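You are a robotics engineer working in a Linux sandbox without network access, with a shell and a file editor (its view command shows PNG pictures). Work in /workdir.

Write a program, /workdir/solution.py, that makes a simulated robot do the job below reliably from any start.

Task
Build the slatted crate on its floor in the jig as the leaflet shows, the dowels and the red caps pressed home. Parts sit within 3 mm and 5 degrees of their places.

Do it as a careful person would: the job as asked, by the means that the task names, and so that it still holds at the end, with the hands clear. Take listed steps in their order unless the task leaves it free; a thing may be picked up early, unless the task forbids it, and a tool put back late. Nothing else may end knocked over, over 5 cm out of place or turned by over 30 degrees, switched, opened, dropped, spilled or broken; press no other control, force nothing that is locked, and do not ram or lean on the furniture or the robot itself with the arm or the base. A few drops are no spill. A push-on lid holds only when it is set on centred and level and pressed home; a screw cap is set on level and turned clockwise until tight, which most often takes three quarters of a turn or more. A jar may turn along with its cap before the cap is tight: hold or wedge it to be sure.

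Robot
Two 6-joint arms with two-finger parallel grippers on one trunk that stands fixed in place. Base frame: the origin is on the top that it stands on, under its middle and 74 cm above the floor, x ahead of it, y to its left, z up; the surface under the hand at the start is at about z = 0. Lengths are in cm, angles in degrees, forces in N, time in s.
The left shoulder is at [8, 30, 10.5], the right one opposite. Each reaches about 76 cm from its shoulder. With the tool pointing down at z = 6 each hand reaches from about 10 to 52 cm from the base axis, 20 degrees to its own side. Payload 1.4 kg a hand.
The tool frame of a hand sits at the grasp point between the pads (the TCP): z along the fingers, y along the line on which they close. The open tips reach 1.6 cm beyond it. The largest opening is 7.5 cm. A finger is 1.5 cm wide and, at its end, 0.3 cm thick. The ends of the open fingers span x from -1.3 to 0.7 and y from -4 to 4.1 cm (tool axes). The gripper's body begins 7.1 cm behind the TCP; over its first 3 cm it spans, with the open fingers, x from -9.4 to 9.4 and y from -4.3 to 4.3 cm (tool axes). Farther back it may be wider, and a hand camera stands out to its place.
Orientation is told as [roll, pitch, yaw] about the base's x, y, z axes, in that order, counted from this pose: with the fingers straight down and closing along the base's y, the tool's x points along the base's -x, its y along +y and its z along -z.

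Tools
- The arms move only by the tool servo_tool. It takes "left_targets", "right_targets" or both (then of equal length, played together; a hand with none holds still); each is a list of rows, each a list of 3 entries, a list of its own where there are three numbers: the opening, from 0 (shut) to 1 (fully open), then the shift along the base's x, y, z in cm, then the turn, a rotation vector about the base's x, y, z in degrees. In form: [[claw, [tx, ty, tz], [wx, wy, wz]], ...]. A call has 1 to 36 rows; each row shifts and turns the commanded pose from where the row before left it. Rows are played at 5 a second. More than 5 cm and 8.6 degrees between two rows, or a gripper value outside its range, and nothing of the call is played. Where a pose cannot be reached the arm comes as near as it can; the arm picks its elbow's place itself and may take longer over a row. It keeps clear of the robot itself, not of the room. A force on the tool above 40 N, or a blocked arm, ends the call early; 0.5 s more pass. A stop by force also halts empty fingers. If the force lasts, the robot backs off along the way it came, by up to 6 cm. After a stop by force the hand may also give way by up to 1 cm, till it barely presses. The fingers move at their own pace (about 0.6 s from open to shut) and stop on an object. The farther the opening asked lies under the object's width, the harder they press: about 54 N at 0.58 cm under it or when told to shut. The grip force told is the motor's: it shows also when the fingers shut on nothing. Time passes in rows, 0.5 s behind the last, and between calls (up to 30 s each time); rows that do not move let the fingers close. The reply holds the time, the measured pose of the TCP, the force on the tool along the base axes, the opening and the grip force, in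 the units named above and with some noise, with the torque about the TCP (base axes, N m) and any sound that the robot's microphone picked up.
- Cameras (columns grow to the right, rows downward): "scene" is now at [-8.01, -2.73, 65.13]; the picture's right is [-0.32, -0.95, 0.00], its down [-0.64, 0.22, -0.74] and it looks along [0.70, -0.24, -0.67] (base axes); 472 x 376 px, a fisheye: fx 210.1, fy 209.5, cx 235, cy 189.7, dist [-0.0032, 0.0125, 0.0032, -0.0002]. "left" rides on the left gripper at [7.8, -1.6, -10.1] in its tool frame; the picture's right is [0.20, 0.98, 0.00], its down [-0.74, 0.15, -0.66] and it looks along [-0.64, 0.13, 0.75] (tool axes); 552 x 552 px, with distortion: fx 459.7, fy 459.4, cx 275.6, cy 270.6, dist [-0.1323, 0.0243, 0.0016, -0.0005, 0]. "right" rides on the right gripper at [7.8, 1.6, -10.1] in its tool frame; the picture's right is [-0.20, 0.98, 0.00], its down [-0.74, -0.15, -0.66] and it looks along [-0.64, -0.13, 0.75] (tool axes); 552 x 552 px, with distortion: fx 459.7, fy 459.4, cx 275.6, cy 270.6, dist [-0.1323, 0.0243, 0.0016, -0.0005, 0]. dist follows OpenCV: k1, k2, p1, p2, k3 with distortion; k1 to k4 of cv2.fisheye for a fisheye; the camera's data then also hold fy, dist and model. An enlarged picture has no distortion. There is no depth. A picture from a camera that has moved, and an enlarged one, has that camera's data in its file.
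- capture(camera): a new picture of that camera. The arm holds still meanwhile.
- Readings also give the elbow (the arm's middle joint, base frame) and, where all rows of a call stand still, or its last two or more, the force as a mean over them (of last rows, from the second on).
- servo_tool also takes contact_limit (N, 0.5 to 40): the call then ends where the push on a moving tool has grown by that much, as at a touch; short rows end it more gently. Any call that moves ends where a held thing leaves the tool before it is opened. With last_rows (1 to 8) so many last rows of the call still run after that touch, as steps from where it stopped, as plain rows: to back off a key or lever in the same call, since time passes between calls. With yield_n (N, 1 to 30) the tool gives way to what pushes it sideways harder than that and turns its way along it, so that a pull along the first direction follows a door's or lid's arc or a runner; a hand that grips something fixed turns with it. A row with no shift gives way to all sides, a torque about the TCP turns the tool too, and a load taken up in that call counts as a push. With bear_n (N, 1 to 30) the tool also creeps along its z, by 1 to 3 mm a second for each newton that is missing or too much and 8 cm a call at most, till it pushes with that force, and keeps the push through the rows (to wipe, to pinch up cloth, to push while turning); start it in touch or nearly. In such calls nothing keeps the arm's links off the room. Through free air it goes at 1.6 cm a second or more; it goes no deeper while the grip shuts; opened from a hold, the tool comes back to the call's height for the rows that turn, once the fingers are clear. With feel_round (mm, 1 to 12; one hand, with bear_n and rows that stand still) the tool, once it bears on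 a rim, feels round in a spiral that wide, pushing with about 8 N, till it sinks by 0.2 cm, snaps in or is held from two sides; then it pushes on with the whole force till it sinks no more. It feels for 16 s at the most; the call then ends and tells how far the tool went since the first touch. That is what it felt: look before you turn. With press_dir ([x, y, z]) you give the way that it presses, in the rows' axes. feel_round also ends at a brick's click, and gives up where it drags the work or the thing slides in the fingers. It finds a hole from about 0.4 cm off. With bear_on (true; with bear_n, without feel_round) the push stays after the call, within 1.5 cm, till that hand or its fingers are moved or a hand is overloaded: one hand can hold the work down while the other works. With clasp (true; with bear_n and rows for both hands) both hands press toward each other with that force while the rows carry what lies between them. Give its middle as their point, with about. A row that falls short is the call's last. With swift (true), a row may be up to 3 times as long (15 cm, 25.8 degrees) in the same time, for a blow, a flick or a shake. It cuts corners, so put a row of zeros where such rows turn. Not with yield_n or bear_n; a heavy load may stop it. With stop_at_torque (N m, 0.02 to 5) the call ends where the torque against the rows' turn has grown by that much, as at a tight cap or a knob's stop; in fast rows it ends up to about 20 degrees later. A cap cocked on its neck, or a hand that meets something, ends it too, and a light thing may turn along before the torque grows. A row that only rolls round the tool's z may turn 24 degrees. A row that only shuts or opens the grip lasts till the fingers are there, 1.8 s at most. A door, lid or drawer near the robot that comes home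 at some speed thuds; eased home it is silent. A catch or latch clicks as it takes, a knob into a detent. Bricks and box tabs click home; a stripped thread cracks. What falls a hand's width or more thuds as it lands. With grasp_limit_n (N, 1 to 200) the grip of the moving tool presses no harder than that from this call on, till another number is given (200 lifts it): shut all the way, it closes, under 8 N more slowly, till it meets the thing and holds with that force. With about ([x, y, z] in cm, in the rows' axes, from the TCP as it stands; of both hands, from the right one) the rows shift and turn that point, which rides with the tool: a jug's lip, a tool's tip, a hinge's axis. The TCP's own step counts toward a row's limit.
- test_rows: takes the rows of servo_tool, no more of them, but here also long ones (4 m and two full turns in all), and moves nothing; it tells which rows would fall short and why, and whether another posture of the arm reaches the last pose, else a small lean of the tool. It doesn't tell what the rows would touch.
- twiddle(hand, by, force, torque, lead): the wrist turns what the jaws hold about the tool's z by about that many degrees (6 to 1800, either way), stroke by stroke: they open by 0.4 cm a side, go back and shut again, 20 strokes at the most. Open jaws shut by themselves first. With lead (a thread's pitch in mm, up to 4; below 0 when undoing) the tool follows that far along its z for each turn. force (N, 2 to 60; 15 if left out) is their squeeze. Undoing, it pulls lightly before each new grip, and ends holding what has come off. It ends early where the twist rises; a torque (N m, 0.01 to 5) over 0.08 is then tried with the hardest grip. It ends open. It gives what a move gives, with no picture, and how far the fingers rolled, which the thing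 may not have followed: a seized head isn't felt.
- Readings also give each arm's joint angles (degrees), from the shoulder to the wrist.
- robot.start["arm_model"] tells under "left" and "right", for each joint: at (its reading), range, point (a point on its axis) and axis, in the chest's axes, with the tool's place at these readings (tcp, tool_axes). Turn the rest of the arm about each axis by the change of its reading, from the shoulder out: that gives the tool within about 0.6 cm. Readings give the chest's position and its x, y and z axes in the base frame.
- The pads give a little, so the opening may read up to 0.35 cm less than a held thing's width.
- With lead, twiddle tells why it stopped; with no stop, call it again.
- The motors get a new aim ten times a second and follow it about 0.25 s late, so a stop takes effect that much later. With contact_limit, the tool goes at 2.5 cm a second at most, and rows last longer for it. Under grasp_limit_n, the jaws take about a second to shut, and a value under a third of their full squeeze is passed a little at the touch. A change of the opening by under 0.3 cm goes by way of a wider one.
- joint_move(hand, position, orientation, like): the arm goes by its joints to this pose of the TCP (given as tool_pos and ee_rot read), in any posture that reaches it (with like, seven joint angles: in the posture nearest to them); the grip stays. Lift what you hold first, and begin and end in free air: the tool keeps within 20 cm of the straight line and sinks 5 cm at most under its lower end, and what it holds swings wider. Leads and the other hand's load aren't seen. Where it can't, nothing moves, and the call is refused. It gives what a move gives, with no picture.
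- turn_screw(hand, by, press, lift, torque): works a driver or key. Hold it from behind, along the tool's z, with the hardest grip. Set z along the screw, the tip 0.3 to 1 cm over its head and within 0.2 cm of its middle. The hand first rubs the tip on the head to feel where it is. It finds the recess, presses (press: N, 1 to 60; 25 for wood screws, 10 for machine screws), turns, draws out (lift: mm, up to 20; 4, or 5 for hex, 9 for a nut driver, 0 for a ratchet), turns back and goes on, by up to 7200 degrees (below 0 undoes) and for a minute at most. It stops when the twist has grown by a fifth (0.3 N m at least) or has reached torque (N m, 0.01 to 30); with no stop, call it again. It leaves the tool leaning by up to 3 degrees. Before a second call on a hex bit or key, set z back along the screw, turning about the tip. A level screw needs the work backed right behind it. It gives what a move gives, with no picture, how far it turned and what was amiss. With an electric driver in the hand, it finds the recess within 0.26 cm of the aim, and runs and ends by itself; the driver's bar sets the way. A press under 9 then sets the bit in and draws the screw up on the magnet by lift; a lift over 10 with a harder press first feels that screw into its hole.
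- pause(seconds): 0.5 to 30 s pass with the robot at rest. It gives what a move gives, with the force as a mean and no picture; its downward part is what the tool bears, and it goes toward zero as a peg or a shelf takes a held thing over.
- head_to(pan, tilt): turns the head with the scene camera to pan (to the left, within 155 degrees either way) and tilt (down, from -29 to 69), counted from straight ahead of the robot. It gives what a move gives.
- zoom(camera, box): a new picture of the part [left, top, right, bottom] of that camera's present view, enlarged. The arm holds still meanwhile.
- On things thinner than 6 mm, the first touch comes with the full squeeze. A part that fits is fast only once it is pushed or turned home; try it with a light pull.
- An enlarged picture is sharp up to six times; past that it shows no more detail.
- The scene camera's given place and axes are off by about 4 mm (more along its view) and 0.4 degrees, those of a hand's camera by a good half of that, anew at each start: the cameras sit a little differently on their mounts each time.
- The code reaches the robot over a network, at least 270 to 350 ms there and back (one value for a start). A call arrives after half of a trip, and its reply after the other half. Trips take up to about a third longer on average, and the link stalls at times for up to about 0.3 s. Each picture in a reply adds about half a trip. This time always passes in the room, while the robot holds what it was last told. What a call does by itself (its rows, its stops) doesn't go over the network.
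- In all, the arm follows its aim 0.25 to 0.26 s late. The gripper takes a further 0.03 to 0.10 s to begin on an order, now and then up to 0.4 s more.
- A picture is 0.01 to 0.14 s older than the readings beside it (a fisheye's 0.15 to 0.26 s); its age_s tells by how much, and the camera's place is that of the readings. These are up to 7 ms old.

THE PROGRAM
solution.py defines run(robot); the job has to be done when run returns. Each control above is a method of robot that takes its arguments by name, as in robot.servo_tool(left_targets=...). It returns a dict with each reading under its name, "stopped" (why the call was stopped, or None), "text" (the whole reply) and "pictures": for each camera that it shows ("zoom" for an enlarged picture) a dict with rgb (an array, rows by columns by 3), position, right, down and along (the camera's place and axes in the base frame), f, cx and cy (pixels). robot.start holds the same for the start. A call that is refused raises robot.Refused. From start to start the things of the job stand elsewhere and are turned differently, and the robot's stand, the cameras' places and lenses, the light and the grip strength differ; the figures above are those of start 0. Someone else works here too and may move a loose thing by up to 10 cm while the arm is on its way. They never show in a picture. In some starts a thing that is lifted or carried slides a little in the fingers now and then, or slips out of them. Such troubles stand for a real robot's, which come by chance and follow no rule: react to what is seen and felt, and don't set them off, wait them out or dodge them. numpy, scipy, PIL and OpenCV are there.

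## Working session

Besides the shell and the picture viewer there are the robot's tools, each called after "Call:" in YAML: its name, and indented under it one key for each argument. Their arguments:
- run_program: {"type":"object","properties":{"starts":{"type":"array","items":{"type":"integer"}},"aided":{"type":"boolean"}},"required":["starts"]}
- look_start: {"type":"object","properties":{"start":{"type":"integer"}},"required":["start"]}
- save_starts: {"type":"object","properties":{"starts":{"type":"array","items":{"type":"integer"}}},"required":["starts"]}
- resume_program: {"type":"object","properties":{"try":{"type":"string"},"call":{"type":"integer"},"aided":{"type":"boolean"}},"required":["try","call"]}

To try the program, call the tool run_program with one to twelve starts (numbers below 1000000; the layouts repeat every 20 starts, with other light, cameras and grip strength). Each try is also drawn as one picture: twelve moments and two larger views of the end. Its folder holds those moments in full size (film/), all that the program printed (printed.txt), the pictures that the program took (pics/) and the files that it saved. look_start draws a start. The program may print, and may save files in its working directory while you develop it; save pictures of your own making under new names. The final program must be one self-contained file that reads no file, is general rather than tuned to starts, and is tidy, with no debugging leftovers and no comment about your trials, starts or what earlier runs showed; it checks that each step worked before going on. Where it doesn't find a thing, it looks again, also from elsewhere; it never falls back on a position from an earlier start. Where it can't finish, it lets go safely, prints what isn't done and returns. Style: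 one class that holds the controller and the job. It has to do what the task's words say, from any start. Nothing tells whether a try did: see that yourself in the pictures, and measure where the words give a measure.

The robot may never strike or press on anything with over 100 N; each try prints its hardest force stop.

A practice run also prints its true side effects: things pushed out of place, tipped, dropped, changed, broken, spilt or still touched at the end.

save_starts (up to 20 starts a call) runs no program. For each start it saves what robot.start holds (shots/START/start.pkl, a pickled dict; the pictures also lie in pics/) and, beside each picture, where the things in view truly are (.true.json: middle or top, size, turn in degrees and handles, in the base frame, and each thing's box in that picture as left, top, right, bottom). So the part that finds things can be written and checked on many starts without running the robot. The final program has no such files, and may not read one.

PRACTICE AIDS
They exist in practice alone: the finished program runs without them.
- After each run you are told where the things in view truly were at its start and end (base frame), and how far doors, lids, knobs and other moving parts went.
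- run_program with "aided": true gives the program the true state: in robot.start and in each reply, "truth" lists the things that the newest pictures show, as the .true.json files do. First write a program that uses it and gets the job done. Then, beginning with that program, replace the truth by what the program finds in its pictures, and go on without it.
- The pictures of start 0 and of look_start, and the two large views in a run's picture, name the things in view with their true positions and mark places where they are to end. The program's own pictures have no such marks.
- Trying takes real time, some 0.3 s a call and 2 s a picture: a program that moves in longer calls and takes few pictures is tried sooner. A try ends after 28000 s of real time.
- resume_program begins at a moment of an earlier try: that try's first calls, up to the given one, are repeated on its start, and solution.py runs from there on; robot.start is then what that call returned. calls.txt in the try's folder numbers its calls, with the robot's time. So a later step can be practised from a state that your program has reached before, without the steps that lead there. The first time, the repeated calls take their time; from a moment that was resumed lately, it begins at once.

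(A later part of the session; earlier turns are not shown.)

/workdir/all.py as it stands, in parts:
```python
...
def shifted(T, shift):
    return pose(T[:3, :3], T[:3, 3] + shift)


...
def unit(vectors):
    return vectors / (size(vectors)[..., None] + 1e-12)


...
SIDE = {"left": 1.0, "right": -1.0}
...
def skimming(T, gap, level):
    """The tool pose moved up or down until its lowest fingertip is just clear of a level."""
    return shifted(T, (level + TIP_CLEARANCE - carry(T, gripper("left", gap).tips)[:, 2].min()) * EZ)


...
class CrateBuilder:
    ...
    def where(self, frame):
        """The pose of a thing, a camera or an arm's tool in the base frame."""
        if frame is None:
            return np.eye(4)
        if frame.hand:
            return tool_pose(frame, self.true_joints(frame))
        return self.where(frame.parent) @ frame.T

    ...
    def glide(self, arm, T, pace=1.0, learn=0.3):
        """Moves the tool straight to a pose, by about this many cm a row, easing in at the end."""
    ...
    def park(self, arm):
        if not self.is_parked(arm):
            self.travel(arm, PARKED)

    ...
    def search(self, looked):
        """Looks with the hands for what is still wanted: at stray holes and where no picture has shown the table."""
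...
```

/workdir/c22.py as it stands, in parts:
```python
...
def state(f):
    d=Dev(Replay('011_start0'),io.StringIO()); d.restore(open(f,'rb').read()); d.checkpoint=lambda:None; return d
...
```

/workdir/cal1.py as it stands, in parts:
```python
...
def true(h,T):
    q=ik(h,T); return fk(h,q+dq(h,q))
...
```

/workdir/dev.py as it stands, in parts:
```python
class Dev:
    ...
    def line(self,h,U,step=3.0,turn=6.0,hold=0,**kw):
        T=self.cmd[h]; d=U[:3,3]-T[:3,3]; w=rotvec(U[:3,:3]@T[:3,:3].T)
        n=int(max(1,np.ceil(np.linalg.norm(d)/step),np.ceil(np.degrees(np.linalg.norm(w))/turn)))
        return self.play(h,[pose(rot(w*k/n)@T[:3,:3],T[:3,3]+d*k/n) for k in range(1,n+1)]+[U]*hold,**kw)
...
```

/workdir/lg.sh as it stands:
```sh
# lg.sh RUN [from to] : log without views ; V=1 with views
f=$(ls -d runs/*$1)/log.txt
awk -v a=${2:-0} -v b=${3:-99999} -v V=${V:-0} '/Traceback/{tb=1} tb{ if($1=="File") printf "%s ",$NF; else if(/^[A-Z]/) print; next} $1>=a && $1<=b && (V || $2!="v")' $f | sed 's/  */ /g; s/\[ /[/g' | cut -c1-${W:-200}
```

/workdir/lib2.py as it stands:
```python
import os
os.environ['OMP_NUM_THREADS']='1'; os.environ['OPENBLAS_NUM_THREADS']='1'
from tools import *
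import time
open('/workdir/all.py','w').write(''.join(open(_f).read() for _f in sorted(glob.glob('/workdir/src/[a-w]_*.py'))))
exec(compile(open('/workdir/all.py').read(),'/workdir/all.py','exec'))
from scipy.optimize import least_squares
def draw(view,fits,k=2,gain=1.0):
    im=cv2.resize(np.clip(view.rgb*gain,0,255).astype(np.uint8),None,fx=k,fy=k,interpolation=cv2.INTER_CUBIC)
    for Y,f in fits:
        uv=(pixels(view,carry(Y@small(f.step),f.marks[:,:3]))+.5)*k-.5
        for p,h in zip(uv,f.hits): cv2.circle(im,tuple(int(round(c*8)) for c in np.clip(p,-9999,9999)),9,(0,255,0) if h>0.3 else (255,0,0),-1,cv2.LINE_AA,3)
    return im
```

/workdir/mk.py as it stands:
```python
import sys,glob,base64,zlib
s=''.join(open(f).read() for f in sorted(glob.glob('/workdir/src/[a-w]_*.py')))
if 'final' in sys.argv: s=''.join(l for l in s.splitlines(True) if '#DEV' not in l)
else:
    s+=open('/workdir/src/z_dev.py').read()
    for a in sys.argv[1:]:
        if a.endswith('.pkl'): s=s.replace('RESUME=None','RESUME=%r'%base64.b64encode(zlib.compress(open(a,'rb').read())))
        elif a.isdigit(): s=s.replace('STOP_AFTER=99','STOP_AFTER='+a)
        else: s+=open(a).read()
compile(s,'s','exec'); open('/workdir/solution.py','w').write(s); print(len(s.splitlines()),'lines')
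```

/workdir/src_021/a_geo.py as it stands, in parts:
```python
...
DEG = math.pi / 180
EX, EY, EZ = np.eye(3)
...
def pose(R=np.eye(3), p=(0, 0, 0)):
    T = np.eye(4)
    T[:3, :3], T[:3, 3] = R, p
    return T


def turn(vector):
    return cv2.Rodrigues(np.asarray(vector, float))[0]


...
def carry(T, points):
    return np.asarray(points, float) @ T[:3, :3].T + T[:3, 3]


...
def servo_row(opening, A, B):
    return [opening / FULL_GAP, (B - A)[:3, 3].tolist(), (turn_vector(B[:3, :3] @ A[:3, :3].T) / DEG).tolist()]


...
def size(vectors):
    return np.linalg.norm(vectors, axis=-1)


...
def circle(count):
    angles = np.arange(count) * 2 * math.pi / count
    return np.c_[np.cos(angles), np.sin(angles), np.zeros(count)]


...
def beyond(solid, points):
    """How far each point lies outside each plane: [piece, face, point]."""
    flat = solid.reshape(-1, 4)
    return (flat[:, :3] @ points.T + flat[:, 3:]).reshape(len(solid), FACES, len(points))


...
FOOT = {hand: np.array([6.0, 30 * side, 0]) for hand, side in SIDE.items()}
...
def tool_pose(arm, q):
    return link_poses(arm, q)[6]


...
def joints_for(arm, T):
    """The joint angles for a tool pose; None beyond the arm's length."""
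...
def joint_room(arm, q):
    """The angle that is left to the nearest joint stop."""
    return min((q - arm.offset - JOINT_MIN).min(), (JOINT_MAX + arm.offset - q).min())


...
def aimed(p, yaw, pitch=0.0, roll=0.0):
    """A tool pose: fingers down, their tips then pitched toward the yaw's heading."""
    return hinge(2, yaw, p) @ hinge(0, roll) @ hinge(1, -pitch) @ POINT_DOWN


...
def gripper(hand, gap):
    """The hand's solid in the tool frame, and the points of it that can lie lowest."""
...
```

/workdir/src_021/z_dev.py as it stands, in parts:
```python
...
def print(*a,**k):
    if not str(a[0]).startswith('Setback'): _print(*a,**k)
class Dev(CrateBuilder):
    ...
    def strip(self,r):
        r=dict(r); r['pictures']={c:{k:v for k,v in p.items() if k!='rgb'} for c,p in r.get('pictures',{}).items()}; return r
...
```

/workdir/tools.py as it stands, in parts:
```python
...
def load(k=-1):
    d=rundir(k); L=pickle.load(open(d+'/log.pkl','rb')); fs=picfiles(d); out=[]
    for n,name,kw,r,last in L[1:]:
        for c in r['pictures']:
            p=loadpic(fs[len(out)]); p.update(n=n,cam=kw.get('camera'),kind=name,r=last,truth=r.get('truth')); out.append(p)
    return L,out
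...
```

```bash
cd /workdir; cat > c50.py <<'EOF'
import json,glob,numpy as np
for s in range(20):
    seen={}
    for f in glob.glob(f'shots/{s}/**/*.true.json',recursive=True):
        j=json.load(open(f)); j=j if isinstance(j,list) else j.get('things',j)
        for t in j:
            c=t.get('centre') or t.get('middle') or t.get('top')
            seen[(t['name'],tuple(np.round(c,1)))]=t
    o=[]
    for (n,c) in seen:
        if n=='dowel cap':
            d=[np.array(c[:2])-(8,y) for y in (30,-30)]; d=min(d,key=np.linalg.norm)
            o.append(f"{c[0]:.1f},{c[1]:.1f}"+(f"({np.linalg.norm(d):.1f})" if np.linalg.norm(d)<17 else ''))
    print(s,*o, '|', *[f"{n}{c[:2]}".replace('np.float64','') for n,c in seen if 'leaflet' in n])
EOF
python c50.py; W=330 sh lg.sh 022_start308 955 972
```

```text
0 20.2,-14.9 31.6,-41.8 20.3,5.4 |
1 |
2 21.6,-33.3(14.0) 21.7,-12.2 |
3 20.6,-15.2 28.0,-15.9 |
4 |
5 |
6 |
7 |
8 |
9 |
10 20.8,-12.9 |
11 4.8,14.1(16.2) 20.3,-7.9 |
12 21.3,-13.2 11.8,-6.0 15.5,-23.5(9.9) |
13 |
14 |
15 49.3,-11.7 |
16 50.8,50.9 18.3,30.9(10.3) |
17 |
18 13.6,-12.9 9.0,-12.9 |
19 |
955 ! ["left hand would fall short: row 1 (row 1: the arm would meet the robot's body; short by 7.2 cm and 9.0 degrees; no clear posture reaches the last pose from here; it does with the tool turned by [-7.0, 13.0, 0.0] degrees about the base axes)"]
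956 ! ["left hand would fall short: row 1 (row 1: the arm would meet the robot's body; short by 7.2 cm and 9.0 degrees; no clear posture reaches the last pose from here; it does with the tool turned by [-7.0, 13.0, 0.0] degrees about the base axes)"]
957 ! ["left hand would fall short: row 1 (row 1: the arm would meet the robot's body; short by 5.2 cm and 6.0 degrees; no clear posture reaches the last pose from here; it does with the tool turned by [-7.0, 13.0, 0.0] degrees about the base axes)"]
958 ! ["left hand would fall short: row 1 (row 1: the arm would meet the robot's body; short by 5.2 cm and 6.0 degrees; no clear posture reaches the last pose from here; it does with the tool turned by [-7.0, 13.0, 0.0] degrees about the base axes)"]
959 ! ['left hand would fall short: row 1 (row 1: the arm would meet the other arm; short by 14.1 cm and 55.0 degrees; another posture of the arm reaches the last pose)']
960 ! ['left hand would fall short: row 1 (row 1: the arm would meet the other arm; short by 11.7 cm and 55.0 degrees; another posture of the arm reaches the last pose)']
961 ! ['left hand would fall short: row 1 (row 1: the arm would meet the other arm; short by 11.7 cm and 55.0 degrees; another posture of the arm reaches the last pose)']
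961 pick left cap [15.8 29.4 0. ] cost 5.1 gap 4.4 at [-0. -0.4 2.2] pitch/roll [-25. -0.] q [53. -11. 148. 63. 105. -37.]
964 ! ['every row is in reach']
965 ! ['every row is in reach']
966 ! ['every row is in reach']
969 ! ["left hand out of reach, approached as far as the arm can: row 3 (row 3: the arm would meet the robot's body; short by 0.5 cm and 0.0 degrees)"]
970 SETBACK the left arm stopped (out of reach) @ fit deliver fetch pick glide follow play
971 fit [('cap', [3], 9.6)] === t 1593.6 real 2629
972 ! ["left hand would fall short: row 1 (row 1: the arm would meet the robot's body; short by 5.8 cm and 92.0 degrees; no clear posture reaches the last pose from here; it does with the tool turned by [-7.0, 13.0, 1.0] degrees about the base axes)"]
```

```bash
cd /workdir; cat dry.py c22.py; ls -t *.pkl v | head -40
```

```text
# kinematic dry run of the planners from a saved state
from c22 import *
import traceback
FRICTION_LAG*=0
def rig(f,verbose=False,off4=None):
    d=state(f); d.out=sys.stdout if verbose else io.StringIO(); S=d.S=Record(t=0,calls=0,pics=0,ev=[]); d.reading=dict(d.reading)
    for a in d.arms.values():
        if off4 is not None: d.state[a.at.start+3]=off4*DEG
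        a.q=PARKED-d.error_map(a,PARKED,a.sense)@d.state[a.at]; a.command=tool_pose(a.told,a.q); d.note_joints(a,a.q)
    def ask(control,**kw):
        if control=='test_rows': S.ev.append('?'); return {'text':''}
        r=d.reading; S.calls+=1; h=list(kw)[0][:-8]; a=d.arms[h]; rows=kw[h+'_targets']; S.t+=.2*len(rows)+.9
        assert max(size(np.array(x[1])) for x in rows)<5 and max(size(np.array(x[2])) for x in rows)<8.6,'row too long'
        C=a.command
        for x in rows: C=pose(turn(np.array(x[2])*DEG)@C[:3,:3],C[:3,3]+x[1])
        r[h+'_tool_pos']=C[:3,3]; r[h+'_ee_rot']=Rotation.from_matrix((C@POINT_DOWN)[:3,:3]).as_euler('xyz',degrees=True)
        r[h+'_finger_gap']=a.opening or a.width-.1; r['stopped']=None; r['text']=''; r['time_s']=round(S.t); r[h+'_wrist_force']=[0,0,0]; return r
    def view(*a): S.pics+=1; S.t+=.6; return Record(n=0)
    pk=d.pick; br=d.bring; sd=d.set_down
    def pick(p,*a,**k): S.ev.append(f' {p.arm.hand[0].upper()}{p.thing.shape.name[0]}{p.cost:.0f}'+(f'/{math.asin(-p.grasp[2,0])/DEG:.0f}' if not p.thing.shape.reach else '')+('*' if k else '')); return pk(p,*a,**k)
    def bring(arm,g,pts):
        r=br(arm,g,pts); w=d.arms[OTHER[arm.hand]]; S.ev.append('!' if d.is_parked(w) else ''); S.ev.append(f'r{abs(r[2,1])/DEG:.0f}'*int(abs(r[2,1])>.01)); return r
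    def set_down(*a): S.ev.append('>'); return sd(*a)
    def press(arm): d.glide(arm,shifted(d.where(arm),-d.off_seat(arm.load.place,arm.load)[:,2].mean()*EZ)); d.snapped=True
    def is_home(p): return d.snapped or SHAPES[p.kind].reach
    d.ask=ask; d.hand_view=d.scene_view=view; d.study=lambda v,*a:v; d.sight=lambda *a:True; d.pick=pick; d.bring=bring; d.set_down=set_down; d.press=press; d.is_home=is_home
    d.persist=lambda s,*a:s(*a); d.n=0
    return d
def dry(f,verbose=False,off4=None):
    d=rig(f,verbose,off4); S=d.S; t=time.time()
    try: d.assemble(); d.stand_back(); msg='ok'
    except RuntimeError as e: msg='FAIL '+str(e)+' @'+' '.join(x.name for x in traceback.extract_tb(e.__traceback__)[2:] if x.name!='g')
    print(f[-9:-4],msg,'t',round(S.t),'calls',S.calls,'pics',S.pics,'cpu',round(time.time()-t),''.join(S.ev),flush=True); return d
if __name__=='__main__':
    o=[float(a[2:]) for a in sys.argv if a.startswith('o=')]
    for k in sys.argv[1:]:
        if k.isdigit(): dry(f'v/st_{k}.pkl','-v' in sys.argv,*o)
from rp import *
def top(d):
    k=3; im=np.full((90*k,190*k,3),255,np.uint8); px=lambda p:(int((95-p[1])*k),int((75-p[0])*k))
    for p in d.unsafe: cv2.circle(im,px(p),2,(200,200,200),-1)
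    for B,c in ((d.obstacles(),(0,120,0)),(d.furniture[d.furniture[:,2]<5],(0,0,0)),(d.clutter,(255,0,0)),(d.clutter[d.clutter[:,2]>5],(0,0,255))):
        for p in B: cv2.circle(im,px(p),1,c,-1)
    return im
def state(f):
    d=Dev(Replay('011_start0'),io.StringIO()); d.restore(open(f,'rb').read()); d.checkpoint=lambda:None; return d
if __name__=='__main__': sheet([top(state(f)) for f in sys.argv[1:]],cols=4,size=340,labels=sys.argv[1:])
c3.pkl
cal3_006_start41.pkl
cal3_006_start1.pkl
cal2.pkl
cal.pkl

v:
a.png
st_19.pkl
st_18.pkl
st_17.pkl
st_16.pkl
st_14.pkl
st_9.pkl
st_8.pkl
st_6.pkl
st_15.pkl
st_12.pkl
st_5.pkl
st_4.pkl
st_3.pkl
st_13.pkl
st_0.pkl
st_1.pkl
st_11.pkl
st_2.pkl
st_10.pkl
st_7.pkl
gt_012_start115.pkl
gt_012_start113.pkl
gt_012_start105.pkl
gt_012_start12.pkl
gt_012_start104.pkl
gt_012_start11.pkl
gt_012_start3.pkl
gt_011_start2.pkl
gt_012_start10.pkl
gt_012_start107.pkl
gt_011_start1.pkl
gt_011_start0.pkl
```

View /workdir/runs/022_start314/film.png

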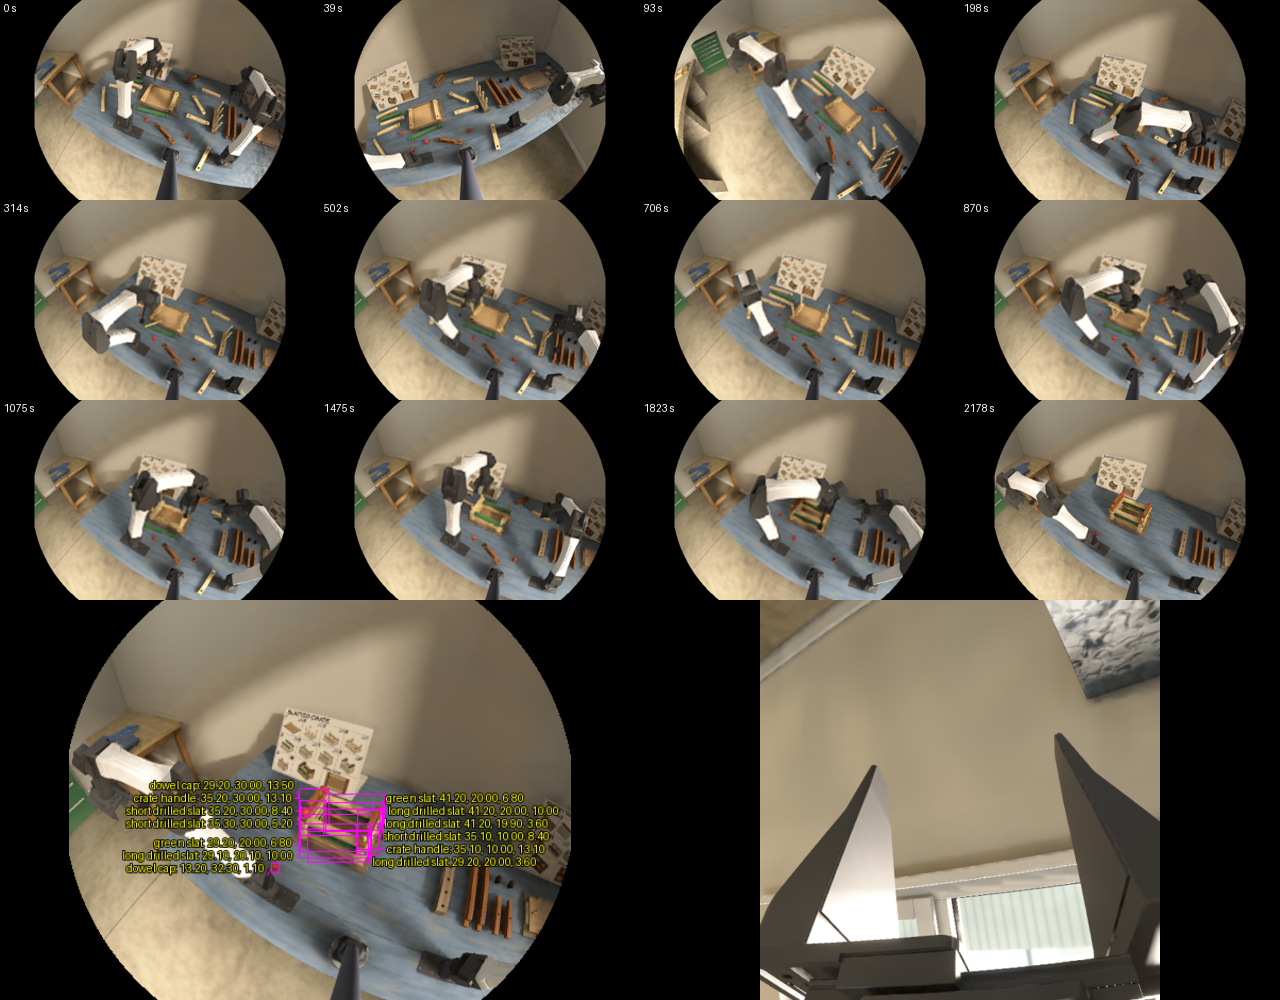

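```bash
cd /workdir; cat > c50.py <<'EOF'
from c22 import *
for s in range(20):
    d=state(f'v/st_{s}.pkl'); o=[]
    for t in d.things:
        c=d.where(t)[:3,3]; v=min((c-f for f in FOOT.values()),key=size)[:2]
        if t.shape.name=='cap': o.append(f"{c[0]:.0f},{c[1]:.0f}"+(f"({v[0]:.1f},{v[1]:.1f})" if size(v)<15 else ''))
    print(s,*o,'| feet',*[np.round(a.parent.T[:3,3],1) for a in d.arms.values()])
EOF
python c50.py; sed -n 195,296p src/a_geo.py
```

```text
0 48,-10 20,-15 20,5 32,-42 | feet [ 4.9 29.9 -0. ] [  6.4 -30.   -0.2]
1 10,9 18,11 20,-2 12,21(5.8,-9.2) | feet [ 6.1 30.  -0.2] [  6.2 -29.6  -0.1]
2 47,-38 22,-12 23,-55 22,-33 | feet [ 6.4 29.6 -0.1] [  7.1 -29.6  -0.2]
3 51,-3 21,-15 28,-16 5,-18(-1.1,12.2) | feet [ 5.  29.8  0.1] [  7.6 -29.8  -0.4]
4 28,2 15,27(9.4,-2.6) 16,20(9.5,-10.4) 16,34(10.1,4.4) | feet [ 5.4 30.3 -0.1] [  6.3 -29.6  -0.4]
5 49,-27 51,-20 21,-9 22,-40 | feet [ 5.9 30.3  0. ] [  8.1 -30.   -0.4]
6 48,0 9,8 17,23(10.6,-7.1) 16,33(9.7,3.3) | feet [ 6.4 30.  -0.2] [  6.1 -30.   -0.3]
7 38,-2 49,32 9,15 17,14 | feet [ 7.7 30.2 -0.3] [  7.6 -30.1  -0.3]
8 7,7 17,15 11,19(4.8,-11.1) 16,29(9.8,-0.6) | feet [ 6.4 30.3 -0.1] [  5.6 -30.1  -0.1]
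9 50,31 23,16 23,2 14,28(7.9,-1.9) | feet [ 6.7 30.2 -0.2] [  7.2 -30.2  -0.2]
10 46,-42 55,-20 21,-13 18,-23(11.5,7.3) | feet [ 5.6 29.9  0.1] [  6.7 -30.   -0.4]
11 5,14 7,8 20,-8 22,12 | feet [ 6.4 29.5 -0.1] [  8.3 -29.7  -0.4]
12 12,-6 21,-13 15,-23(9.5,6.5) 15,-37(8.8,-6.8) | feet [ 5.7 30.  -0. ] [  4.8 -29.8   0.1]
13 18,-6 22,47 3,14 22,26 | feet [ 7.2 30.1 -0.3] [  5.4 -30.    0. ]
14 14,-6 27,40 16,22(10.0,-8.5) 13,33(7.2,2.5) | feet [ 6.4 29.5 -0.2] [  6.2 -29.9  -0. ]
15 49,-12 20,-6 29,-47 17,-21(11.3,8.9) | feet [ 6.9 30.4 -0.1] [  4.9 -30.1   0.1]
16 56,29 22,54 51,51 18,31(12.3,0.9) | feet [ 5.3 29.7 -0.2] [  6.7 -30.1  -0.1]
17 14,21(8.0,-8.7) 21,29 22,22 19,36(13.0,6.3) | feet [ 5.6 30.5 -0.1] [  8.1 -30.   -0.4]
18 9,-13 14,-13 16,1 22,17 | feet [ 4.9 30.8 -0.1] [  6.3 -30.2  -0.3]
19 11,12 16,16 13,24(6.7,-5.5) 21,34 | feet [ 7.6 29.8 -0.3] [  6.  -29.8   0. ]
}
LINK_SOLIDS = [
    block((-4, -4.5, -10.5), (5.5, 4.5, 4)),
    block((-3.3, -3.5, -3), (3.3, 3.5, 29.7)),
    np.r_[block((-9.2, -4.8, -3.5), (3.4, 4.8, 9), ((3.4, 0, 1.5), (1, 0, 1)), ((-9.2, 0, 4), (-1, 0, -1))),
          block((-9, -3.4, 6), (-3, 3.4, 27.5))],
    np.r_[block((-3.2, -3.8, -3.2), (3.2, 3.8, 4.5)), block((-8.3, -3.2, 2), (-2.5, 3.2, 10.4))],
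]
PALM_SOLID = np.r_[
    block((-9.7, -4.5, -9.2), (0.8, 4.5, -6.3)),
    placed(column(2.9, -20, -9), pose(p=(-4.4, 0, 0))),
]
FINGER_SOLID = np.r_[
    block((-7.5, 0, -0.5), (0.65, 0.6, 1.65), ((-0.7, 0, 1.65), (-1, 0, 0.89)), ((0, 0.28, 1.65), (0, 1, 0.15))),
    block((-7.5, 0, -6.3), (0.65, 2, -0.5), ((-0.7, 0, 1.65), (-1, 0, 0.89)), ((0, 0.6, -0.5), (0, 1, 0.29))),
    block((-9.8, 0, -6.3), (-4.5, 2, -3.2), ((-5, 0, -3.2), (-0.38, 0, 1))),
]


def link_poses(arm, q):
    """The frames behind each of the six joints, then the tool's."""
    side = SIDE[arm.hand]
    steps = [
        arm.parent.T @ hinge(2, -side * q[0], SHOULDER_UP * EZ),
        hinge(1, q[1], (SHOULDER_OUT, 0, 0)),
        hinge(1, q[2], (0, 0, UPPER_ARM)),
        hinge(1, q[3], FOREARM_END),
        hinge(0, -side * (q[4] - math.pi / 2), (0, 0, WRIST)),
        hinge(2, -side * q[5]),
        pose(p=TOOL_TIP),
    ]
    return np.array(list(itertools.accumulate(steps, np.matmul)))


def tool_pose(arm, q):
    return link_poses(arm, q)[6]


def joint_twists(arm, links):
    """The step of the tool, in the base frame, per radian of each joint."""
    side = SIDE[arm.hand]
    axes = links[range(6), :3, [2, 1, 1, 1, 0, 2]] * np.array([[-side], [1], [1], [1], [-side], [-side]])
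    return np.r_[np.cross(links[:6, :3, 3], axes).T, axes.T]


def levers(arm, links, point):
    """The torque on each joint per newton that pushes down on the point."""
    twists = joint_twists(arm, links)
    return -(twists[2] + twists[3] * point[1] - twists[4] * point[0])


def joints_for(arm, T):
    """The joint angles for a tool pose; None beyond the arm's length."""
    side, foot = SIDE[arm.hand], arm.parent.T
    R = foot[:3, :3].T @ T[:3, :3]
    x, y, z = (T[:3, 3] - foot[:3, 3]) @ foot[:3, :3] - R @ TOOL_TIP
    swing = math.atan2(y, x)
    R = hinge(2, -swing)[:3, :3] @ R
    pitch = math.atan2(R[0, 2], R[2, 2]) % (2 * math.pi)
    R = hinge(1, -pitch)[:3, :3] @ R
    out = math.hypot(x, y) - SHOULDER_OUT - WRIST * math.sin(pitch)
    up = z - SHOULDER_UP - WRIST * math.cos(pitch)
    cosine = (out * out + up * up - UPPER_ARM ** 2 - FOREARM ** 2) / (2 * UPPER_ARM * FOREARM)
    if abs(cosine) >= 1:
        return None
    elbow = math.acos(cosine)
    shoulder = math.atan2(out, up) - math.atan2(FOREARM * math.sin(elbow), UPPER_ARM + FOREARM * cosine)
    elbow += FOREARM_BEND
    return np.array([-side * swing, shoulder, elbow, pitch - shoulder - elbow,
                     math.pi / 2 - side * math.atan2(-R[1, 2], R[2, 2]), -side * math.atan2(-R[0, 1], R[0, 0])])


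def joint_room(arm, q):
    """The angle that is left to the nearest joint stop."""
    return min((q - arm.offset - JOINT_MIN).min(), (JOINT_MAX + arm.offset - q).min())


def within_stops(arm, q, margin):
    return q.clip(JOINT_MIN + arm.offset + margin, JOINT_MAX + arm.offset - margin)


def reaching(arm, q, point, target):
    """The posture with the same wrist that takes a point of the tool frame to a target close by."""
    for _ in range(2):
        links = link_poses(arm, q)
        twists, here = joint_twists(arm, links)[:, :3], carry(links[6], point)
        q = q + np.r_[np.linalg.solve(twists[:3] + np.cross(twists[3:].T, here).T, target - here), 0, 0, 0]
    return q


def eased(arm, q):
    """The posture kept off the joints' stops, with the fingertips in the same place."""
    return reaching(arm, within_stops(arm, q, DEG), EZ, carry(tool_pose(arm, q), EZ))


def aimed(p, yaw, pitch=0.0, roll=0.0):
    """A tool pose: fingers down, their tips then pitched toward the yaw's heading."""
    return hinge(2, yaw, p) @ hinge(0, roll) @ hinge(1, -pitch) @ POINT_DOWN


@lru_cache(maxsize=None)
def gripper(hand, gap):
```

```bash
cd /workdir; cat vv.py; V=1 W=150 sh lg.sh 022_start314 1240 1256 | grep -v "would fall"; V=1 W=150 sh lg.sh 022_start303 1085 1100| grep -v "would fall"
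```

```text
# vv.py RUN n1 n2 ... [kind=cap] [half=70] [raw] : logged views with fitted marks
from lib2 import *
def vv(run,ns,kind=None,half=70,raw=False,cols=3,size=500,out='/workdir/v/a.png'):
    d=rundir(run); V={v[0]:v for v in pickle.load(open(d+'/views.pkl','rb'))}; fs=picfiles(d); ims=[]
    for n in ns:
        _,k,c,F=V[n]; view=make_view(loadpic(fs[k])); H,W=view.rgb.shape[:2]
        c0=np.array([W/2,H/2]); h=max(W,H)/2
        if kind:
            C=[x for x in F if x[0]==kind]
            if C:
                P=[pixels(view,carry(x[1],x[2])).mean(0) for x in C]; c0=min(P,key=lambda p:size_(p-[W/2,H/2])); h=half
        z=size/(2*h); M=np.array([[z,0,size/2-z*c0[0]],[0,z,size/2-z*c0[1]]])
        im=cv2.warpAffine(view.rgb,M,(size,size),flags=cv2.INTER_CUBIC)
        if not raw:
            for name,Y,m,hits,s,Y0 in F:
                uv=pixels(view,carry(Y,m))@M[:,:2].T+M[:,2]
                for p,hh in zip(uv,hits): cv2.circle(im,tuple(int(round(c*8)) for c in np.clip(p,-9999,9999)),8,((0,255,0) if s else (0,200,255)) if hh>0.3 else (255,0,255),-1,cv2.LINE_AA,3)
        ims.append(im)
    sheet(ims,out,cols,labels=[f'{n} {V[n][2]}' for n in ns])
size_=size
if __name__=='__main__':
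    kw=dict(a.split('=') for a in sys.argv[2:] if '=' in a); kw={k:(int(v) if v.isdigit() else v) for k,v in kw.items()}
    vv(sys.argv[1],[int(a) for a in sys.argv[2:] if a.isdigit()],**kw)
1240 ! ['stops so far: 1, the hardest at 40 N']
1241 ! ['stops so far: 1, the hardest at 40 N']
1241 feed [0.8 -0.1 -0.1] [1.6, 0.4, 1.7]
1242 v 1242 l c12:73 f0:70 h4:62 s5:58 g7:50 l8:69 l9:71 g11:53 s13:67 l14:53 l20:54 | c12[0,0,1] d16[-1,0,-1] d18[0,0,-1] d19[-1,0,-1]
1242 entered 2 [0.4 0.6 -4.7]
1243 ! ['stops so far: 1, the hardest at 40 N']
1244 ! ['stops so far: 1, the hardest at 40 N']
1244 press 12 False 0.39 [0.4 0.1 -2.6] [-3.3, -0.9, 2.8]
1245 ! ['heard: snap', 'stops so far: 1, the hardest at 40 N']
1245 press 17 True 0.39 [0.6 0.6 -4.2] [-1.0, -1.4, 12.2]
1246 ! ['stops so far: 1, the hardest at 40 N']
1247 v 1247 l c12:69 f0:71 h4:67 s5:57 g7:50 l8:74 l9:69 g11:57 s13:68 l14:59 l20:57 | c12[-1,1,1] d16[-2,1,-1] d18[-1,1,-1] d19[0,1,-1]
1248 v 1248 r f0:61 h4:65 s5:62 c6:50 g7:58 l8:56 l9:55 g11:45X17 s13:59 c15:79 | c12[-1,0,1] d16[-2,1,-1] d18[0,0,-1] d19[0,0,-1]
1249 v 1249 s f0:63 s2:63 h4:66 s5:60 g7:53 l8:68 l9:69 s13:65 l20:56 | c12[-1,0,1] d16[-2,1,-1] d18[0,0,-1] d19[0,0,-1]
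1249 upright [0.5 0.2]
1250 ! ['stops so far: 1, the hardest at 40 N']
1251 ! ['stops so far: 1, the hardest at 40 N']
1252 ! ['stops so far: 1, the hardest at 40 N']
1253 v 1253 s f0:63 s2:62 h4:63 s5:66 g7:60 l8:67 l9:74 s13:68 l20:56 | c12[-1,0,1] d16[-2,0,-1] d18[-1,0,-1] d19[-1,0,-1]
1254 v 1254 l h4:60 c6:40X26 g7:53 l8:70 l9:73 g11:59 s13:66 l14:60 | c12[-1,0,1] d16[-2,0,-1] d18[-1,0,-1] d19[-1,0,-1]
1255 v 1255 r f0:60 h4:61 s5:64 c6:55 g7:58 l8:56 l9:58 g11:48 s13:60 c15:82 | c12[-1,0,1] d16[-2,0,-1] d18[-1,0,-1] d19[-1,0,-1]
1255 home 0 [np.float64(0.73), np.float64(0.66), np.float64(0.62)] [0.6 -0. 1.3] [0.6 0. 1.3]
1255 fit [('cap', [3], 9.6)] === t 2050.8 real 3637
1090 pick right cap [4.7 -18. 0. ] cost 1.5 gap 4.4 at [-0. -0.1 2.1] pitch/roll [3. 0.] q [96. -25. 146. 56. 90. 20.]
1096 v 1096 r f0:34X20 | c9[-1,-1,-1] d18[0,-1,-1] d19[0,-1,0] d20[-1,-2,0]
1097 ! ['stops so far: 1, the hardest at 51 N', "stopped in row 5 (right hand): the force on the tool passed its limit at 51 N (the readings are from 
1097 SETBACK the right arm stopped (stopped in row 5 (right hand): the force on the tool passed its limit at 51 N (the readings are from after the sto
1097 fit [('cap', [3], 9.6)] === t 1745.6 real 2941
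```

```bash
cd /workdir; sed -n 172,195p src/a_geo.py; cat > e5.py <<'EOF'

def run(robot):
    d=Dev(robot); rng=np.random.default_rng(int(robot.start['pictures']['scene']['rgb'].sum())); L=d.arms['left']; R=d.arms['right']; out=[]
    T=d.where(L); d.glide(L,aimed(T[:3,3]+11*EZ,0,30*DEG),1.5,learn=0); d.park(L)
    a=R.told; t0=time.time()
    while time.time()-t0<420:
        own=rng.random()<.45; foot=FOOT['right' if own else 'left']
        az=rng.uniform(-40,130)*DEG if own else rng.uniform(-130,60)*DEG
        u=np.array([math.cos(az),math.sin(az),0]); z=rng.uniform(0,1.5) if rng.random()<.75 else rng.uniform(1.5,12)
        k=rng.uniform(0,2*math.pi); Rm=turn(np.array([math.cos(k),math.sin(k),0])*math.sqrt(rng.random())*55*DEG)@aimed((0,0,0),rng.uniform(0,2*math.pi))[:3,:3]
        gap=float(rng.choice([0,2.4,3.6,3.6,4.4,7.5]))
        P=[skimming(pose(Rm,foot+r*u-Rm[:,2]),gap,z) for r in np.linspace(26,3,24)]
        if carry(P[0],gripper('right',gap).bulges)[:,2].min()<.5: continue
        Q=[joints_for(a,T) for T in P]; ok=[q is not None and joint_room(a,q)>DEG for q in Q]+[False]; n=ok.index(False)
        if n<(12 if own else 20): continue
        poses=[R.command]+[tool_pose(a,q) for q in np.linspace(R.q,Q[0],5)[1:]]+[P[n-1]]
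        try: r=robot.test_rows(right_targets=[servo_row(gap,A,B) for A,B in zip(poses,poses[1:])])
        except robot.Refused as e: continue
        out.append((own,gap,P[0],P[n-1],r['text']))
    pickle.dump((out,L.q),open('keep.pkl','wb')); print(len(out))
EOF
python mk.py e5.py
```

```text
def carry_balls(T, balls):
    return np.c_[carry(T, balls[:, :3]), balls[:, 3]]


# ---------------------------------------------------------------- the arms

SIDE = {"left": 1.0, "right": -1.0}
OTHER = {"left": "right", "right": "left"}
FOOT = {hand: np.array([6.0, 30 * side, 0]) for hand, side in SIDE.items()}
SHOULDER_OUT, SHOULDER_UP = 2.0, 10.5
UPPER_ARM, FOREARM, FOREARM_BEND, WRIST = 26.4, 25.224, 13.76 * DEG, 7.35
FOREARM_END = FOREARM * np.array([-math.sin(FOREARM_BEND), 0, math.cos(FOREARM_BEND)])
TOOL_TIP = np.array([4.4, 0, 16.675])
JOINT_MIN = np.array([-148, -88, 27, -88, 8, -118]) * DEG
JOINT_MAX = np.array([173, 118, 165, 88, 172, 118]) * DEG
STIFFNESS = np.array([250, 370, 370, 12.5, 10, 6]) * 100.0        # N cm per radian
FRICTION_LAG = np.array([0.06, 0.18, 0.09, 0.39, 0.38, 0.48]) * DEG
FULL_GAP = 7.5
POINT_DOWN = np.diag([-1.0, 1.0, -1.0, 1.0])
CAMERA_MOUNT = {
    "left": small(np.r_[7.82, -1.61, -10.03, np.array([-34.36, -27.95, 74.66]) * DEG]),
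    "right": small(np.r_[7.82, 1.61, -10.03, np.array([-29.51, -36.24, 96.78]) * DEG]),
}
2613 lines
```

Call:
run_program:
  starts: [309,314,303]
  aided: true

```text
start 309: the program ran to its end; ended at 403 s after 931 calls; force stops 0; side effects: none; picture: runs/023_start309/film.png
truly, at the start (base frame, cm): long drilled slat middle [19.5, 57.8, 0.8], turned -88.0 degrees; long drilled slat middle [36.6, 61.0, 0.8], turned -82.0 degrees; short drilled slat middle [58.7, 2.1, 0.8], turned 49.0 degrees; short drilled slat middle [58.2, 15.2, 0.8], turned -18.0 degrees; green slat middle [0.8, 48.8, 0.8], turned -64.0 degrees; green slat middle [44.3, 64.0, 0.8], turned -96.0 degrees; short drilled slat middle [10.1, -12.5, 0.8], turned 93.0 degrees; short drilled slat middle [12.4, 15.0, 0.8], turned -118.0 degrees; long drilled slat middle [49.9, 61.2, 0.8], turned -91.0 degrees; long drilled slat middle [27.1, 59.4, 0.8], turned 104.0 degrees; crate handle middle [31.6, 3.5, 2.3], turned -119.0 degrees; crate handle middle [56.6, 23.0, 2.3], turned 6.0 degrees; corner dowel middle [23.8, -11.0, 6.8], turned -90.0 degrees; corner dowel middle [28.8, -11.0, 6.8], turned -90.0 degrees; corner dowel middle [33.8, -11.0, 6.8], turned -90.0 degrees; corner dowel middle [38.8, -11.0, 6.8], turned -90.0 degrees
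truly, at the end (base frame, cm): long drilled slat middle [19.5, 57.8, 0.8], turned -88.0 degrees; long drilled slat middle [36.6, 61.0, 0.8], turned -82.0 degrees; short drilled slat middle [58.7, 2.1, 0.8], turned 49.0 degrees; short drilled slat middle [58.2, 15.2, 0.8], turned -18.0 degrees; green slat middle [0.8, 48.8, 0.8], turned -64.0 degrees; green slat middle [44.3, 64.0, 0.8], turned -96.0 degrees; short drilled slat middle [10.1, -12.5, 0.8], turned 93.0 degrees; short drilled slat middle [12.4, 15.0, 0.8], turned -118.0 degrees; long drilled slat middle [49.9, 61.2, 0.8], turned -91.0 degrees; long drilled slat middle [27.1, 59.4, 0.8], turned 104.0 degrees; crate handle middle [31.6, 3.5, 2.3], turned -119.0 degrees; crate handle middle [56.6, 23.0, 2.3], turned 6.0 degrees; corner dowel middle [23.8, -11.0, 6.8], turned -90.0 degrees; corner dowel middle [28.8, -11.0, 6.8], turned -90.0 degrees; corner dowel middle [33.8, -11.0, 6.8], turned -90.0 degrees; corner dowel middle [38.8, -11.0, 6.8], turned -90.0 degrees
929

start 314: the program ran to its end; ended at 359 s after 983 calls; force stops 0; side effects: none; picture: runs/023_start314/film.png
truly, at the start (base frame, cm): long drilled slat middle [19.0, 60.7, 0.8], turned -143.0 degrees; long drilled slat middle [39.6, 48.8, 0.8], turned -92.0 degrees; short drilled slat middle [27.9, -9.2, 0.8], turned -94.0 degrees; short drilled slat middle [39.8, -7.4, 0.8], turned 40.0 degrees; green slat middle [22.2, 21.5, 0.8], turned 95.0 degrees; green slat middle [44.3, 50.0, 0.8], turned -90.0 degrees; short drilled slat middle [4.5, -18.5, 0.8], turned 167.0 degrees; short drilled slat middle [55.1, -15.7, 0.8], turned 85.0 degrees; long drilled slat middle [49.1, 55.5, 0.8], turned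 -88.0 degrees; long drilled slat middle [33.2, 52.2, 0.8], turned -86.0 degrees; crate handle middle [11.8, 7.5, 2.3], turned -117.0 degrees; crate handle middle [63.5, 2.2, 2.3], turned 138.0 degrees; corner dowel middle [23.8, -21.0, 6.8], turned -90.0 degrees; corner dowel middle [28.8, -21.0, 6.8], turned -90.0 degrees; corner dowel middle [33.8, -21.0, 6.8], turned -90.0 degrees; corner dowel middle [38.8, -21.0, 6.8], turned -90.0 degrees
truly, at the end (base frame, cm): long drilled slat middle [19.0, 60.7, 0.8], turned -143.0 degrees; long drilled slat middle [39.6, 48.8, 0.8], turned -92.0 degrees; short drilled slat middle [27.9, -9.2, 0.8], turned -94.0 degrees; short drilled slat middle [39.8, -7.4, 0.8], turned 40.0 degrees; green slat middle [22.2, 21.5, 0.8], turned 95.0 degrees; green slat middle [44.3, 50.0, 0.8], turned -90.0 degrees; short drilled slat middle [4.5, -18.5, 0.8], turned 167.0 degrees; short drilled slat middle [55.1, -15.7, 0.8], turned 85.0 degrees; long drilled slat middle [49.1, 55.5, 0.8], turned -88.0 degrees; long drilled slat middle [33.2, 52.2, 0.8], turned -86.0 degrees; crate handle middle [11.8, 7.5, 2.3], turned -117.0 degrees; crate handle middle [63.5, 2.2, 2.3], turned 138.0 degrees; corner dowel middle [23.8, -21.0, 6.8], turned -90.0 degrees; corner dowel middle [28.8, -21.0, 6.8], turned -90.0 degrees; corner dowel middle [33.8, -21.0, 6.8], turned -90.0 degrees; corner dowel middle [38.8, -21.0, 6.8], turned -90.0 degrees
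981

start 303: the program ran to its end; ended at 336 s after 1035 calls; force stops 0; side effects: none; picture: runs/023_start303/film.png
truly, at the start (base frame, cm): long drilled slat middle [25.9, 33.9, 0.8], turned -85.0 degrees; long drilled slat middle [37.9, 28.3, 0.8], turned -89.0 degrees; short drilled slat middle [18.7, -22.9, 0.8], turned 171.0 degrees; short drilled slat middle [48.5, -26.0, 0.8], turned -91.0 degrees; green slat middle [15.9, 23.3, 0.8], turned -85.0 degrees; green slat middle [43.7, 30.3, 0.8], turned -94.0 degrees; short drilled slat middle [13.5, -1.9, 0.8], turned -58.0 degrees; short drilled slat middle [37.3, -27.1, 0.8], turned -117.0 degrees; long drilled slat middle [50.2, 30.2, 0.8], turned -91.0 degrees; long drilled slat middle [32.4, 33.7, 0.8], turned -89.0 degrees; crate handle middle [35.3, -46.5, 2.3], turned -179.0 degrees; crate handle middle [57.1, -20.4, 2.3], turned 119.0 degrees; corner dowel middle [33.8, -41.0, 6.8], turned -90.0 degrees; corner dowel middle [38.8, -41.0, 6.8], turned -90.0 degrees; dowel cap middle [20.6, -15.2, 1.1], turned -36.0 degrees; dowel cap middle [4.8, -17.8, 1.1], turned 25.0 degrees
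truly, at the end (base frame, cm): long drilled slat middle [25.9, 33.9, 0.8], turned -85.0 degrees; long drilled slat middle [37.9, 28.3, 0.8], turned -89.0 degrees; short drilled slat middle [18.7, -22.9, 0.8], turned 171.0 degrees; short drilled slat middle [48.5, -26.0, 0.8], turned -91.0 degrees; green slat middle [15.9, 23.3, 0.8], turned -85.0 degrees; green slat middle [43.7, 30.3, 0.8], turned -94.0 degrees; short drilled slat middle [13.5, -1.9, 0.8], turned -58.0 degrees; short drilled slat middle [37.3, -27.1, 0.8], turned -117.0 degrees; long drilled slat middle [50.2, 30.2, 0.8], turned -91.0 degrees; long drilled slat middle [32.4, 33.7, 0.8], turned -89.0 degrees; crate handle middle [35.3, -46.5, 2.3], turned -179.0 degrees; crate handle middle [57.1, -20.4, 2.3], turned 119.0 degrees; corner dowel middle [33.8, -41.0, 6.8], turned -90.0 degrees; corner dowel middle [38.8, -41.0, 6.8], turned -90.0 degrees; dowel cap middle [20.6, -15.2, 1.1], turned -36.0 degrees; dowel cap middle [4.8, -17.8, 1.1], turned 25.0 degrees
1033
```

```bash
cd /workdir; cat > c51.py <<'EOF'
from lib2 import *
import re,collections
TOLD={h:Record(hand=h,parent=Record(T=pose(p=FOOT[h])),offset=0) for h in SIDE}
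S=[]; C=collections.Counter()
for s in (309,314,303):
    out,Lq=pickle.load(open(f'runs/023_start{s}/keep.pkl','rb'))
    for own,gap,A,B,t in out:
        m=re.search(r'short: row 5 \(row 5: ([^;]*); short by ([\d.]+) cm',t)
        C[(own,m.group(1) if m else t[:50])]+=1
        if m and 'meet' in m.group(1):
            T=shifted(B,unit((A-B)[:3,3])*float(m.group(2))); S.append(Record(s=s,own=own,gap=gap,T=T,why=m.group(1)[19:],Lq=Lq,hit=True))
        elif 'every' in t: S.append(Record(s=s,own=own,gap=gap,T=B,why='free',Lq=Lq,hit=False))
if __name__=='__main__':
    for k,v in C.most_common(14): print(k,v)
    import matplotlib; matplotlib.use('Agg'); import matplotlib.pyplot as P
    f,ax=P.subplots(1,2,figsize=(14,7))
    for x in S:
        p=carry(x.T,EZ)-FOOT['right' if x.own else 'left']
        if p[2]<4.2: ax[int(x.own)].plot(p[0],p[1],'.',c={'free':'g',"the robot's body":'r'}.get(x.why,'b'),ms=2+x.gap)
    for a in ax: a.axis('equal'); a.grid()
    P.tight_layout(); P.savefig('v/a.png',dpi=70)
EOF
python c51.py
```

```text
(True, "the arm would meet the robot's body") 1535
(True, 'right hand would fall short: row 4, 5 (row 4: the ') 359
(False, "the arm would meet the robot's body") 320
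(False, 'right hand would fall short: row 4, 5 (row 4: the ') 302
(True, 'right hand would fall short: row 3, 4, 5 (row 3: t') 226
(False, 'the arm would meet the other arm') 76
(True, 'every row is in reach') 65
(False, 'right hand would fall short: row 3, 4, 5 (row 3: t') 40
(False, 'every row is in reach') 16
(False, 'right hand would fall short: row 4 (row 4: the arm') 2
(True, 'right hand would fall short: row 4 (row 4: the arm') 2Traceback (most recent call last):
  File "/workdir/c51.py", line 15, in <module>
    import matplotlib; matplotlib.use('Agg'); import matplotlib.pyplot as P
    ^^^^^^^^^^^^^^^^^
ModuleNotFoundError: No module named 'matplotlib'
```

```bash
cd /workdir; python - <<'EOF'
s=open('c51.py').read(); s=s[:s.index('    import matplotlib')]
s+='''    im=np.full((520,1040,3),255,np.uint8); k=11
    for o in (0,1):
        for r in (5,10,15,20): cv2.circle(im,(260+520*o,260),r*k,(200,200,200),1)
    for x in S:
        p=carry(x.T,EZ)-FOOT['right' if x.own else 'left']
        if p[2]<4.2: cv2.circle(im,(int(260+520*x.own-p[1]*k),int(260-p[0]*k)),1+int(x.gap/3),{'free':(0,160,0),"the robot's body":(255,0,0)}.get(x.why.strip(),(0,0,255)),-1)
    cv2.imwrite('v/a.png',im[...,::-1])
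'''
open('c51.py','w').write(s)
EOF
python c51.py >/dev/null; grep -n -A16 "^def clearance" src/a_geo.py
```

```text
145:def clearance(solid, balls):
146-    """The least gap between a solid and balls (x, y, z, radius)."""
147-    if not len(balls):
148-        return 99.0
149-    return (beyond(solid, balls[:, :3]).max(1).min(0) - balls[:, 3]).min()
150-
151-
152-def hidden(solid, eye, points, margin=0.0):
153-    """Which points the solid, grown by the margin, hides from the eye."""
154-    if len(points) > 1000:
155-        return np.concatenate([hidden(solid, eye, some, margin) for some in np.array_split(points, len(points) // 500)])
156-    at_eye, at_point = beyond(solid, eye[None]) - margin, beyond(solid, points) - margin
157-    between = (at_eye.max((1, 2)) > 0) & ~((at_eye > 0) & (at_point > 0)).any(1).all(1)
158-    at_eye, at_point = at_eye[between], at_point[between]
159-    share = at_eye / (at_eye - at_point + 1e-12)
160-    enter = np.where(at_eye > 0, np.where(at_point > 0, 2, share), 0).max(1)
161-    leave = np.where((at_eye <= 0) & (at_point > 0), share, 1).min(1)
```

View /workdir/v/a.png

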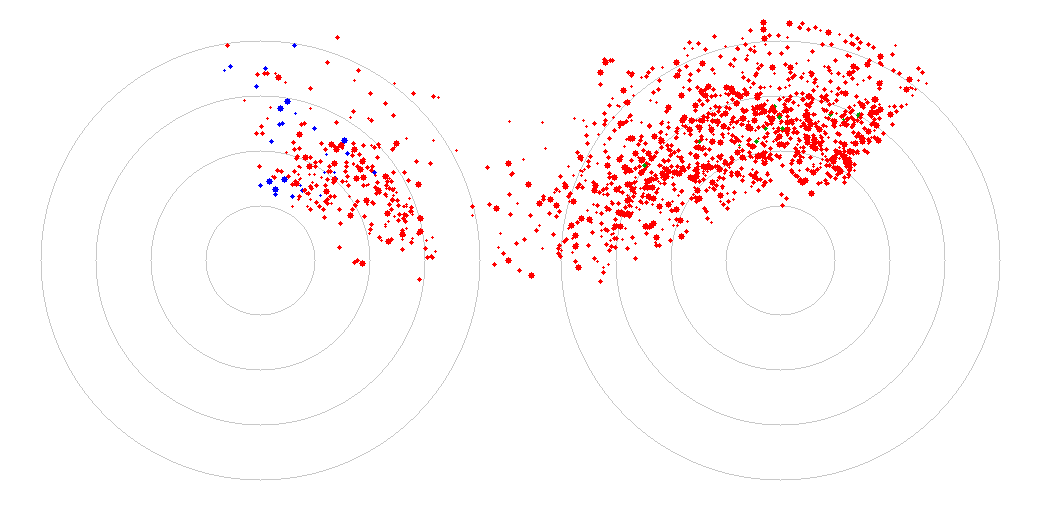

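```bash
cd /workdir; sed -n 100,144p src/a_geo.py; cat > c52.py <<'EOF'
from c51 import *
from scipy.spatial import HalfspaceIntersection,ConvexHull
from scipy.optimize import linprog
def verts(P):
    P=P[np.abs(P[:,:3]).sum(1)>0]; P=np.unique(P,axis=0); A=P[:,:3]; b=beyond(P[None],np.zeros((1,3)))[0,:,0]
    r=linprog([0,0,0,-1],A_ub=np.c_[A,np.ones(len(A))],b_ub=-b,bounds=[(None,None)]*4)
    return np.unique(np.round(HalfspaceIntersection(np.c_[A,b],r.x[:3]).intersections,3),axis=0)
if __name__=='__main__':
  H=[x for x in S if x.hit]
  # closest approach of tips, in foot frame, mirrored so that +y is toward the middle
  im=np.full((640,1280,3),255,np.uint8); k=22
  for o in (0,1):
    for v in range(-14,15,2): cv2.line(im,(320+640*o+v*k,0),(320+640*o+v*k,640),(225,225,225) if v else (0,0,0)); cv2.line(im,(640*o,400+v*k),(640*o+640,400+v*k),(225,225,225) if v else (0,0,0))
  for x in H:
    P=carry(x.T,gripper('right',x.gap).tips)-FOOT['right' if x.own else 'left']
    for p in P:
        c=(255,0,0) if p[2]<2 else (0,160,0) if p[2]<4 else (0,0,255)
        cv2.circle(im,(int(320+640*x.own-p[1]*k),int(400-p[0]*k)),1,c,-1) if abs(p[1])<14.5 else 0
  cv2.imwrite('v/a.png',im[...,::-1])
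EOF
python c52.py
```

```text
def circle(count):
    angles = np.arange(count) * 2 * math.pi / count
    return np.c_[np.cos(angles), np.sin(angles), np.zeros(count)]


# ---------------------------------------------------------------- solids
# A solid is an array [piece, face, 4] of the planes that bound its convex pieces.

FACES = 8


def corners(low, high):
    return np.array(list(itertools.product(*zip(low, high))), float)


def lattice(low, high, spacing):
    axes = [np.linspace(a, b, math.ceil((b - a) / spacing - 1e-6) + 1) for a, b in zip(low, high)]
    return np.stack(np.meshgrid(*axes, indexing="ij"), -1).reshape(-1, 3)


def block(low, high, *cuts):
    """A box, less what lies beyond the cuts (each a point and an outward direction)."""
    planes = [np.r_[-axis, a] for axis, a in zip(np.eye(3), low)]
    planes += [np.r_[axis, -b] for axis, b in zip(np.eye(3), high)]
    planes += [np.r_[out, -np.dot(out, point)] / size(out) for point, out in cuts]
    return np.array([planes + planes[:FACES - len(planes)]])


def column(radius, bottom, top):
    sides = np.c_[circle(6), np.full(6, -radius)]
    return np.array([np.r_[sides, [[0, 0, -1, bottom], [0, 0, 1, -top]]]])


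def placed(solid, T):
    return solid @ inverse(T)


def beyond(solid, points):
    """How far each point lies outside each plane: [piece, face, point]."""
    flat = solid.reshape(-1, 4)
    return (flat[:, :3] @ points.T + flat[:, 3:]).reshape(len(solid), FACES, len(points))
```

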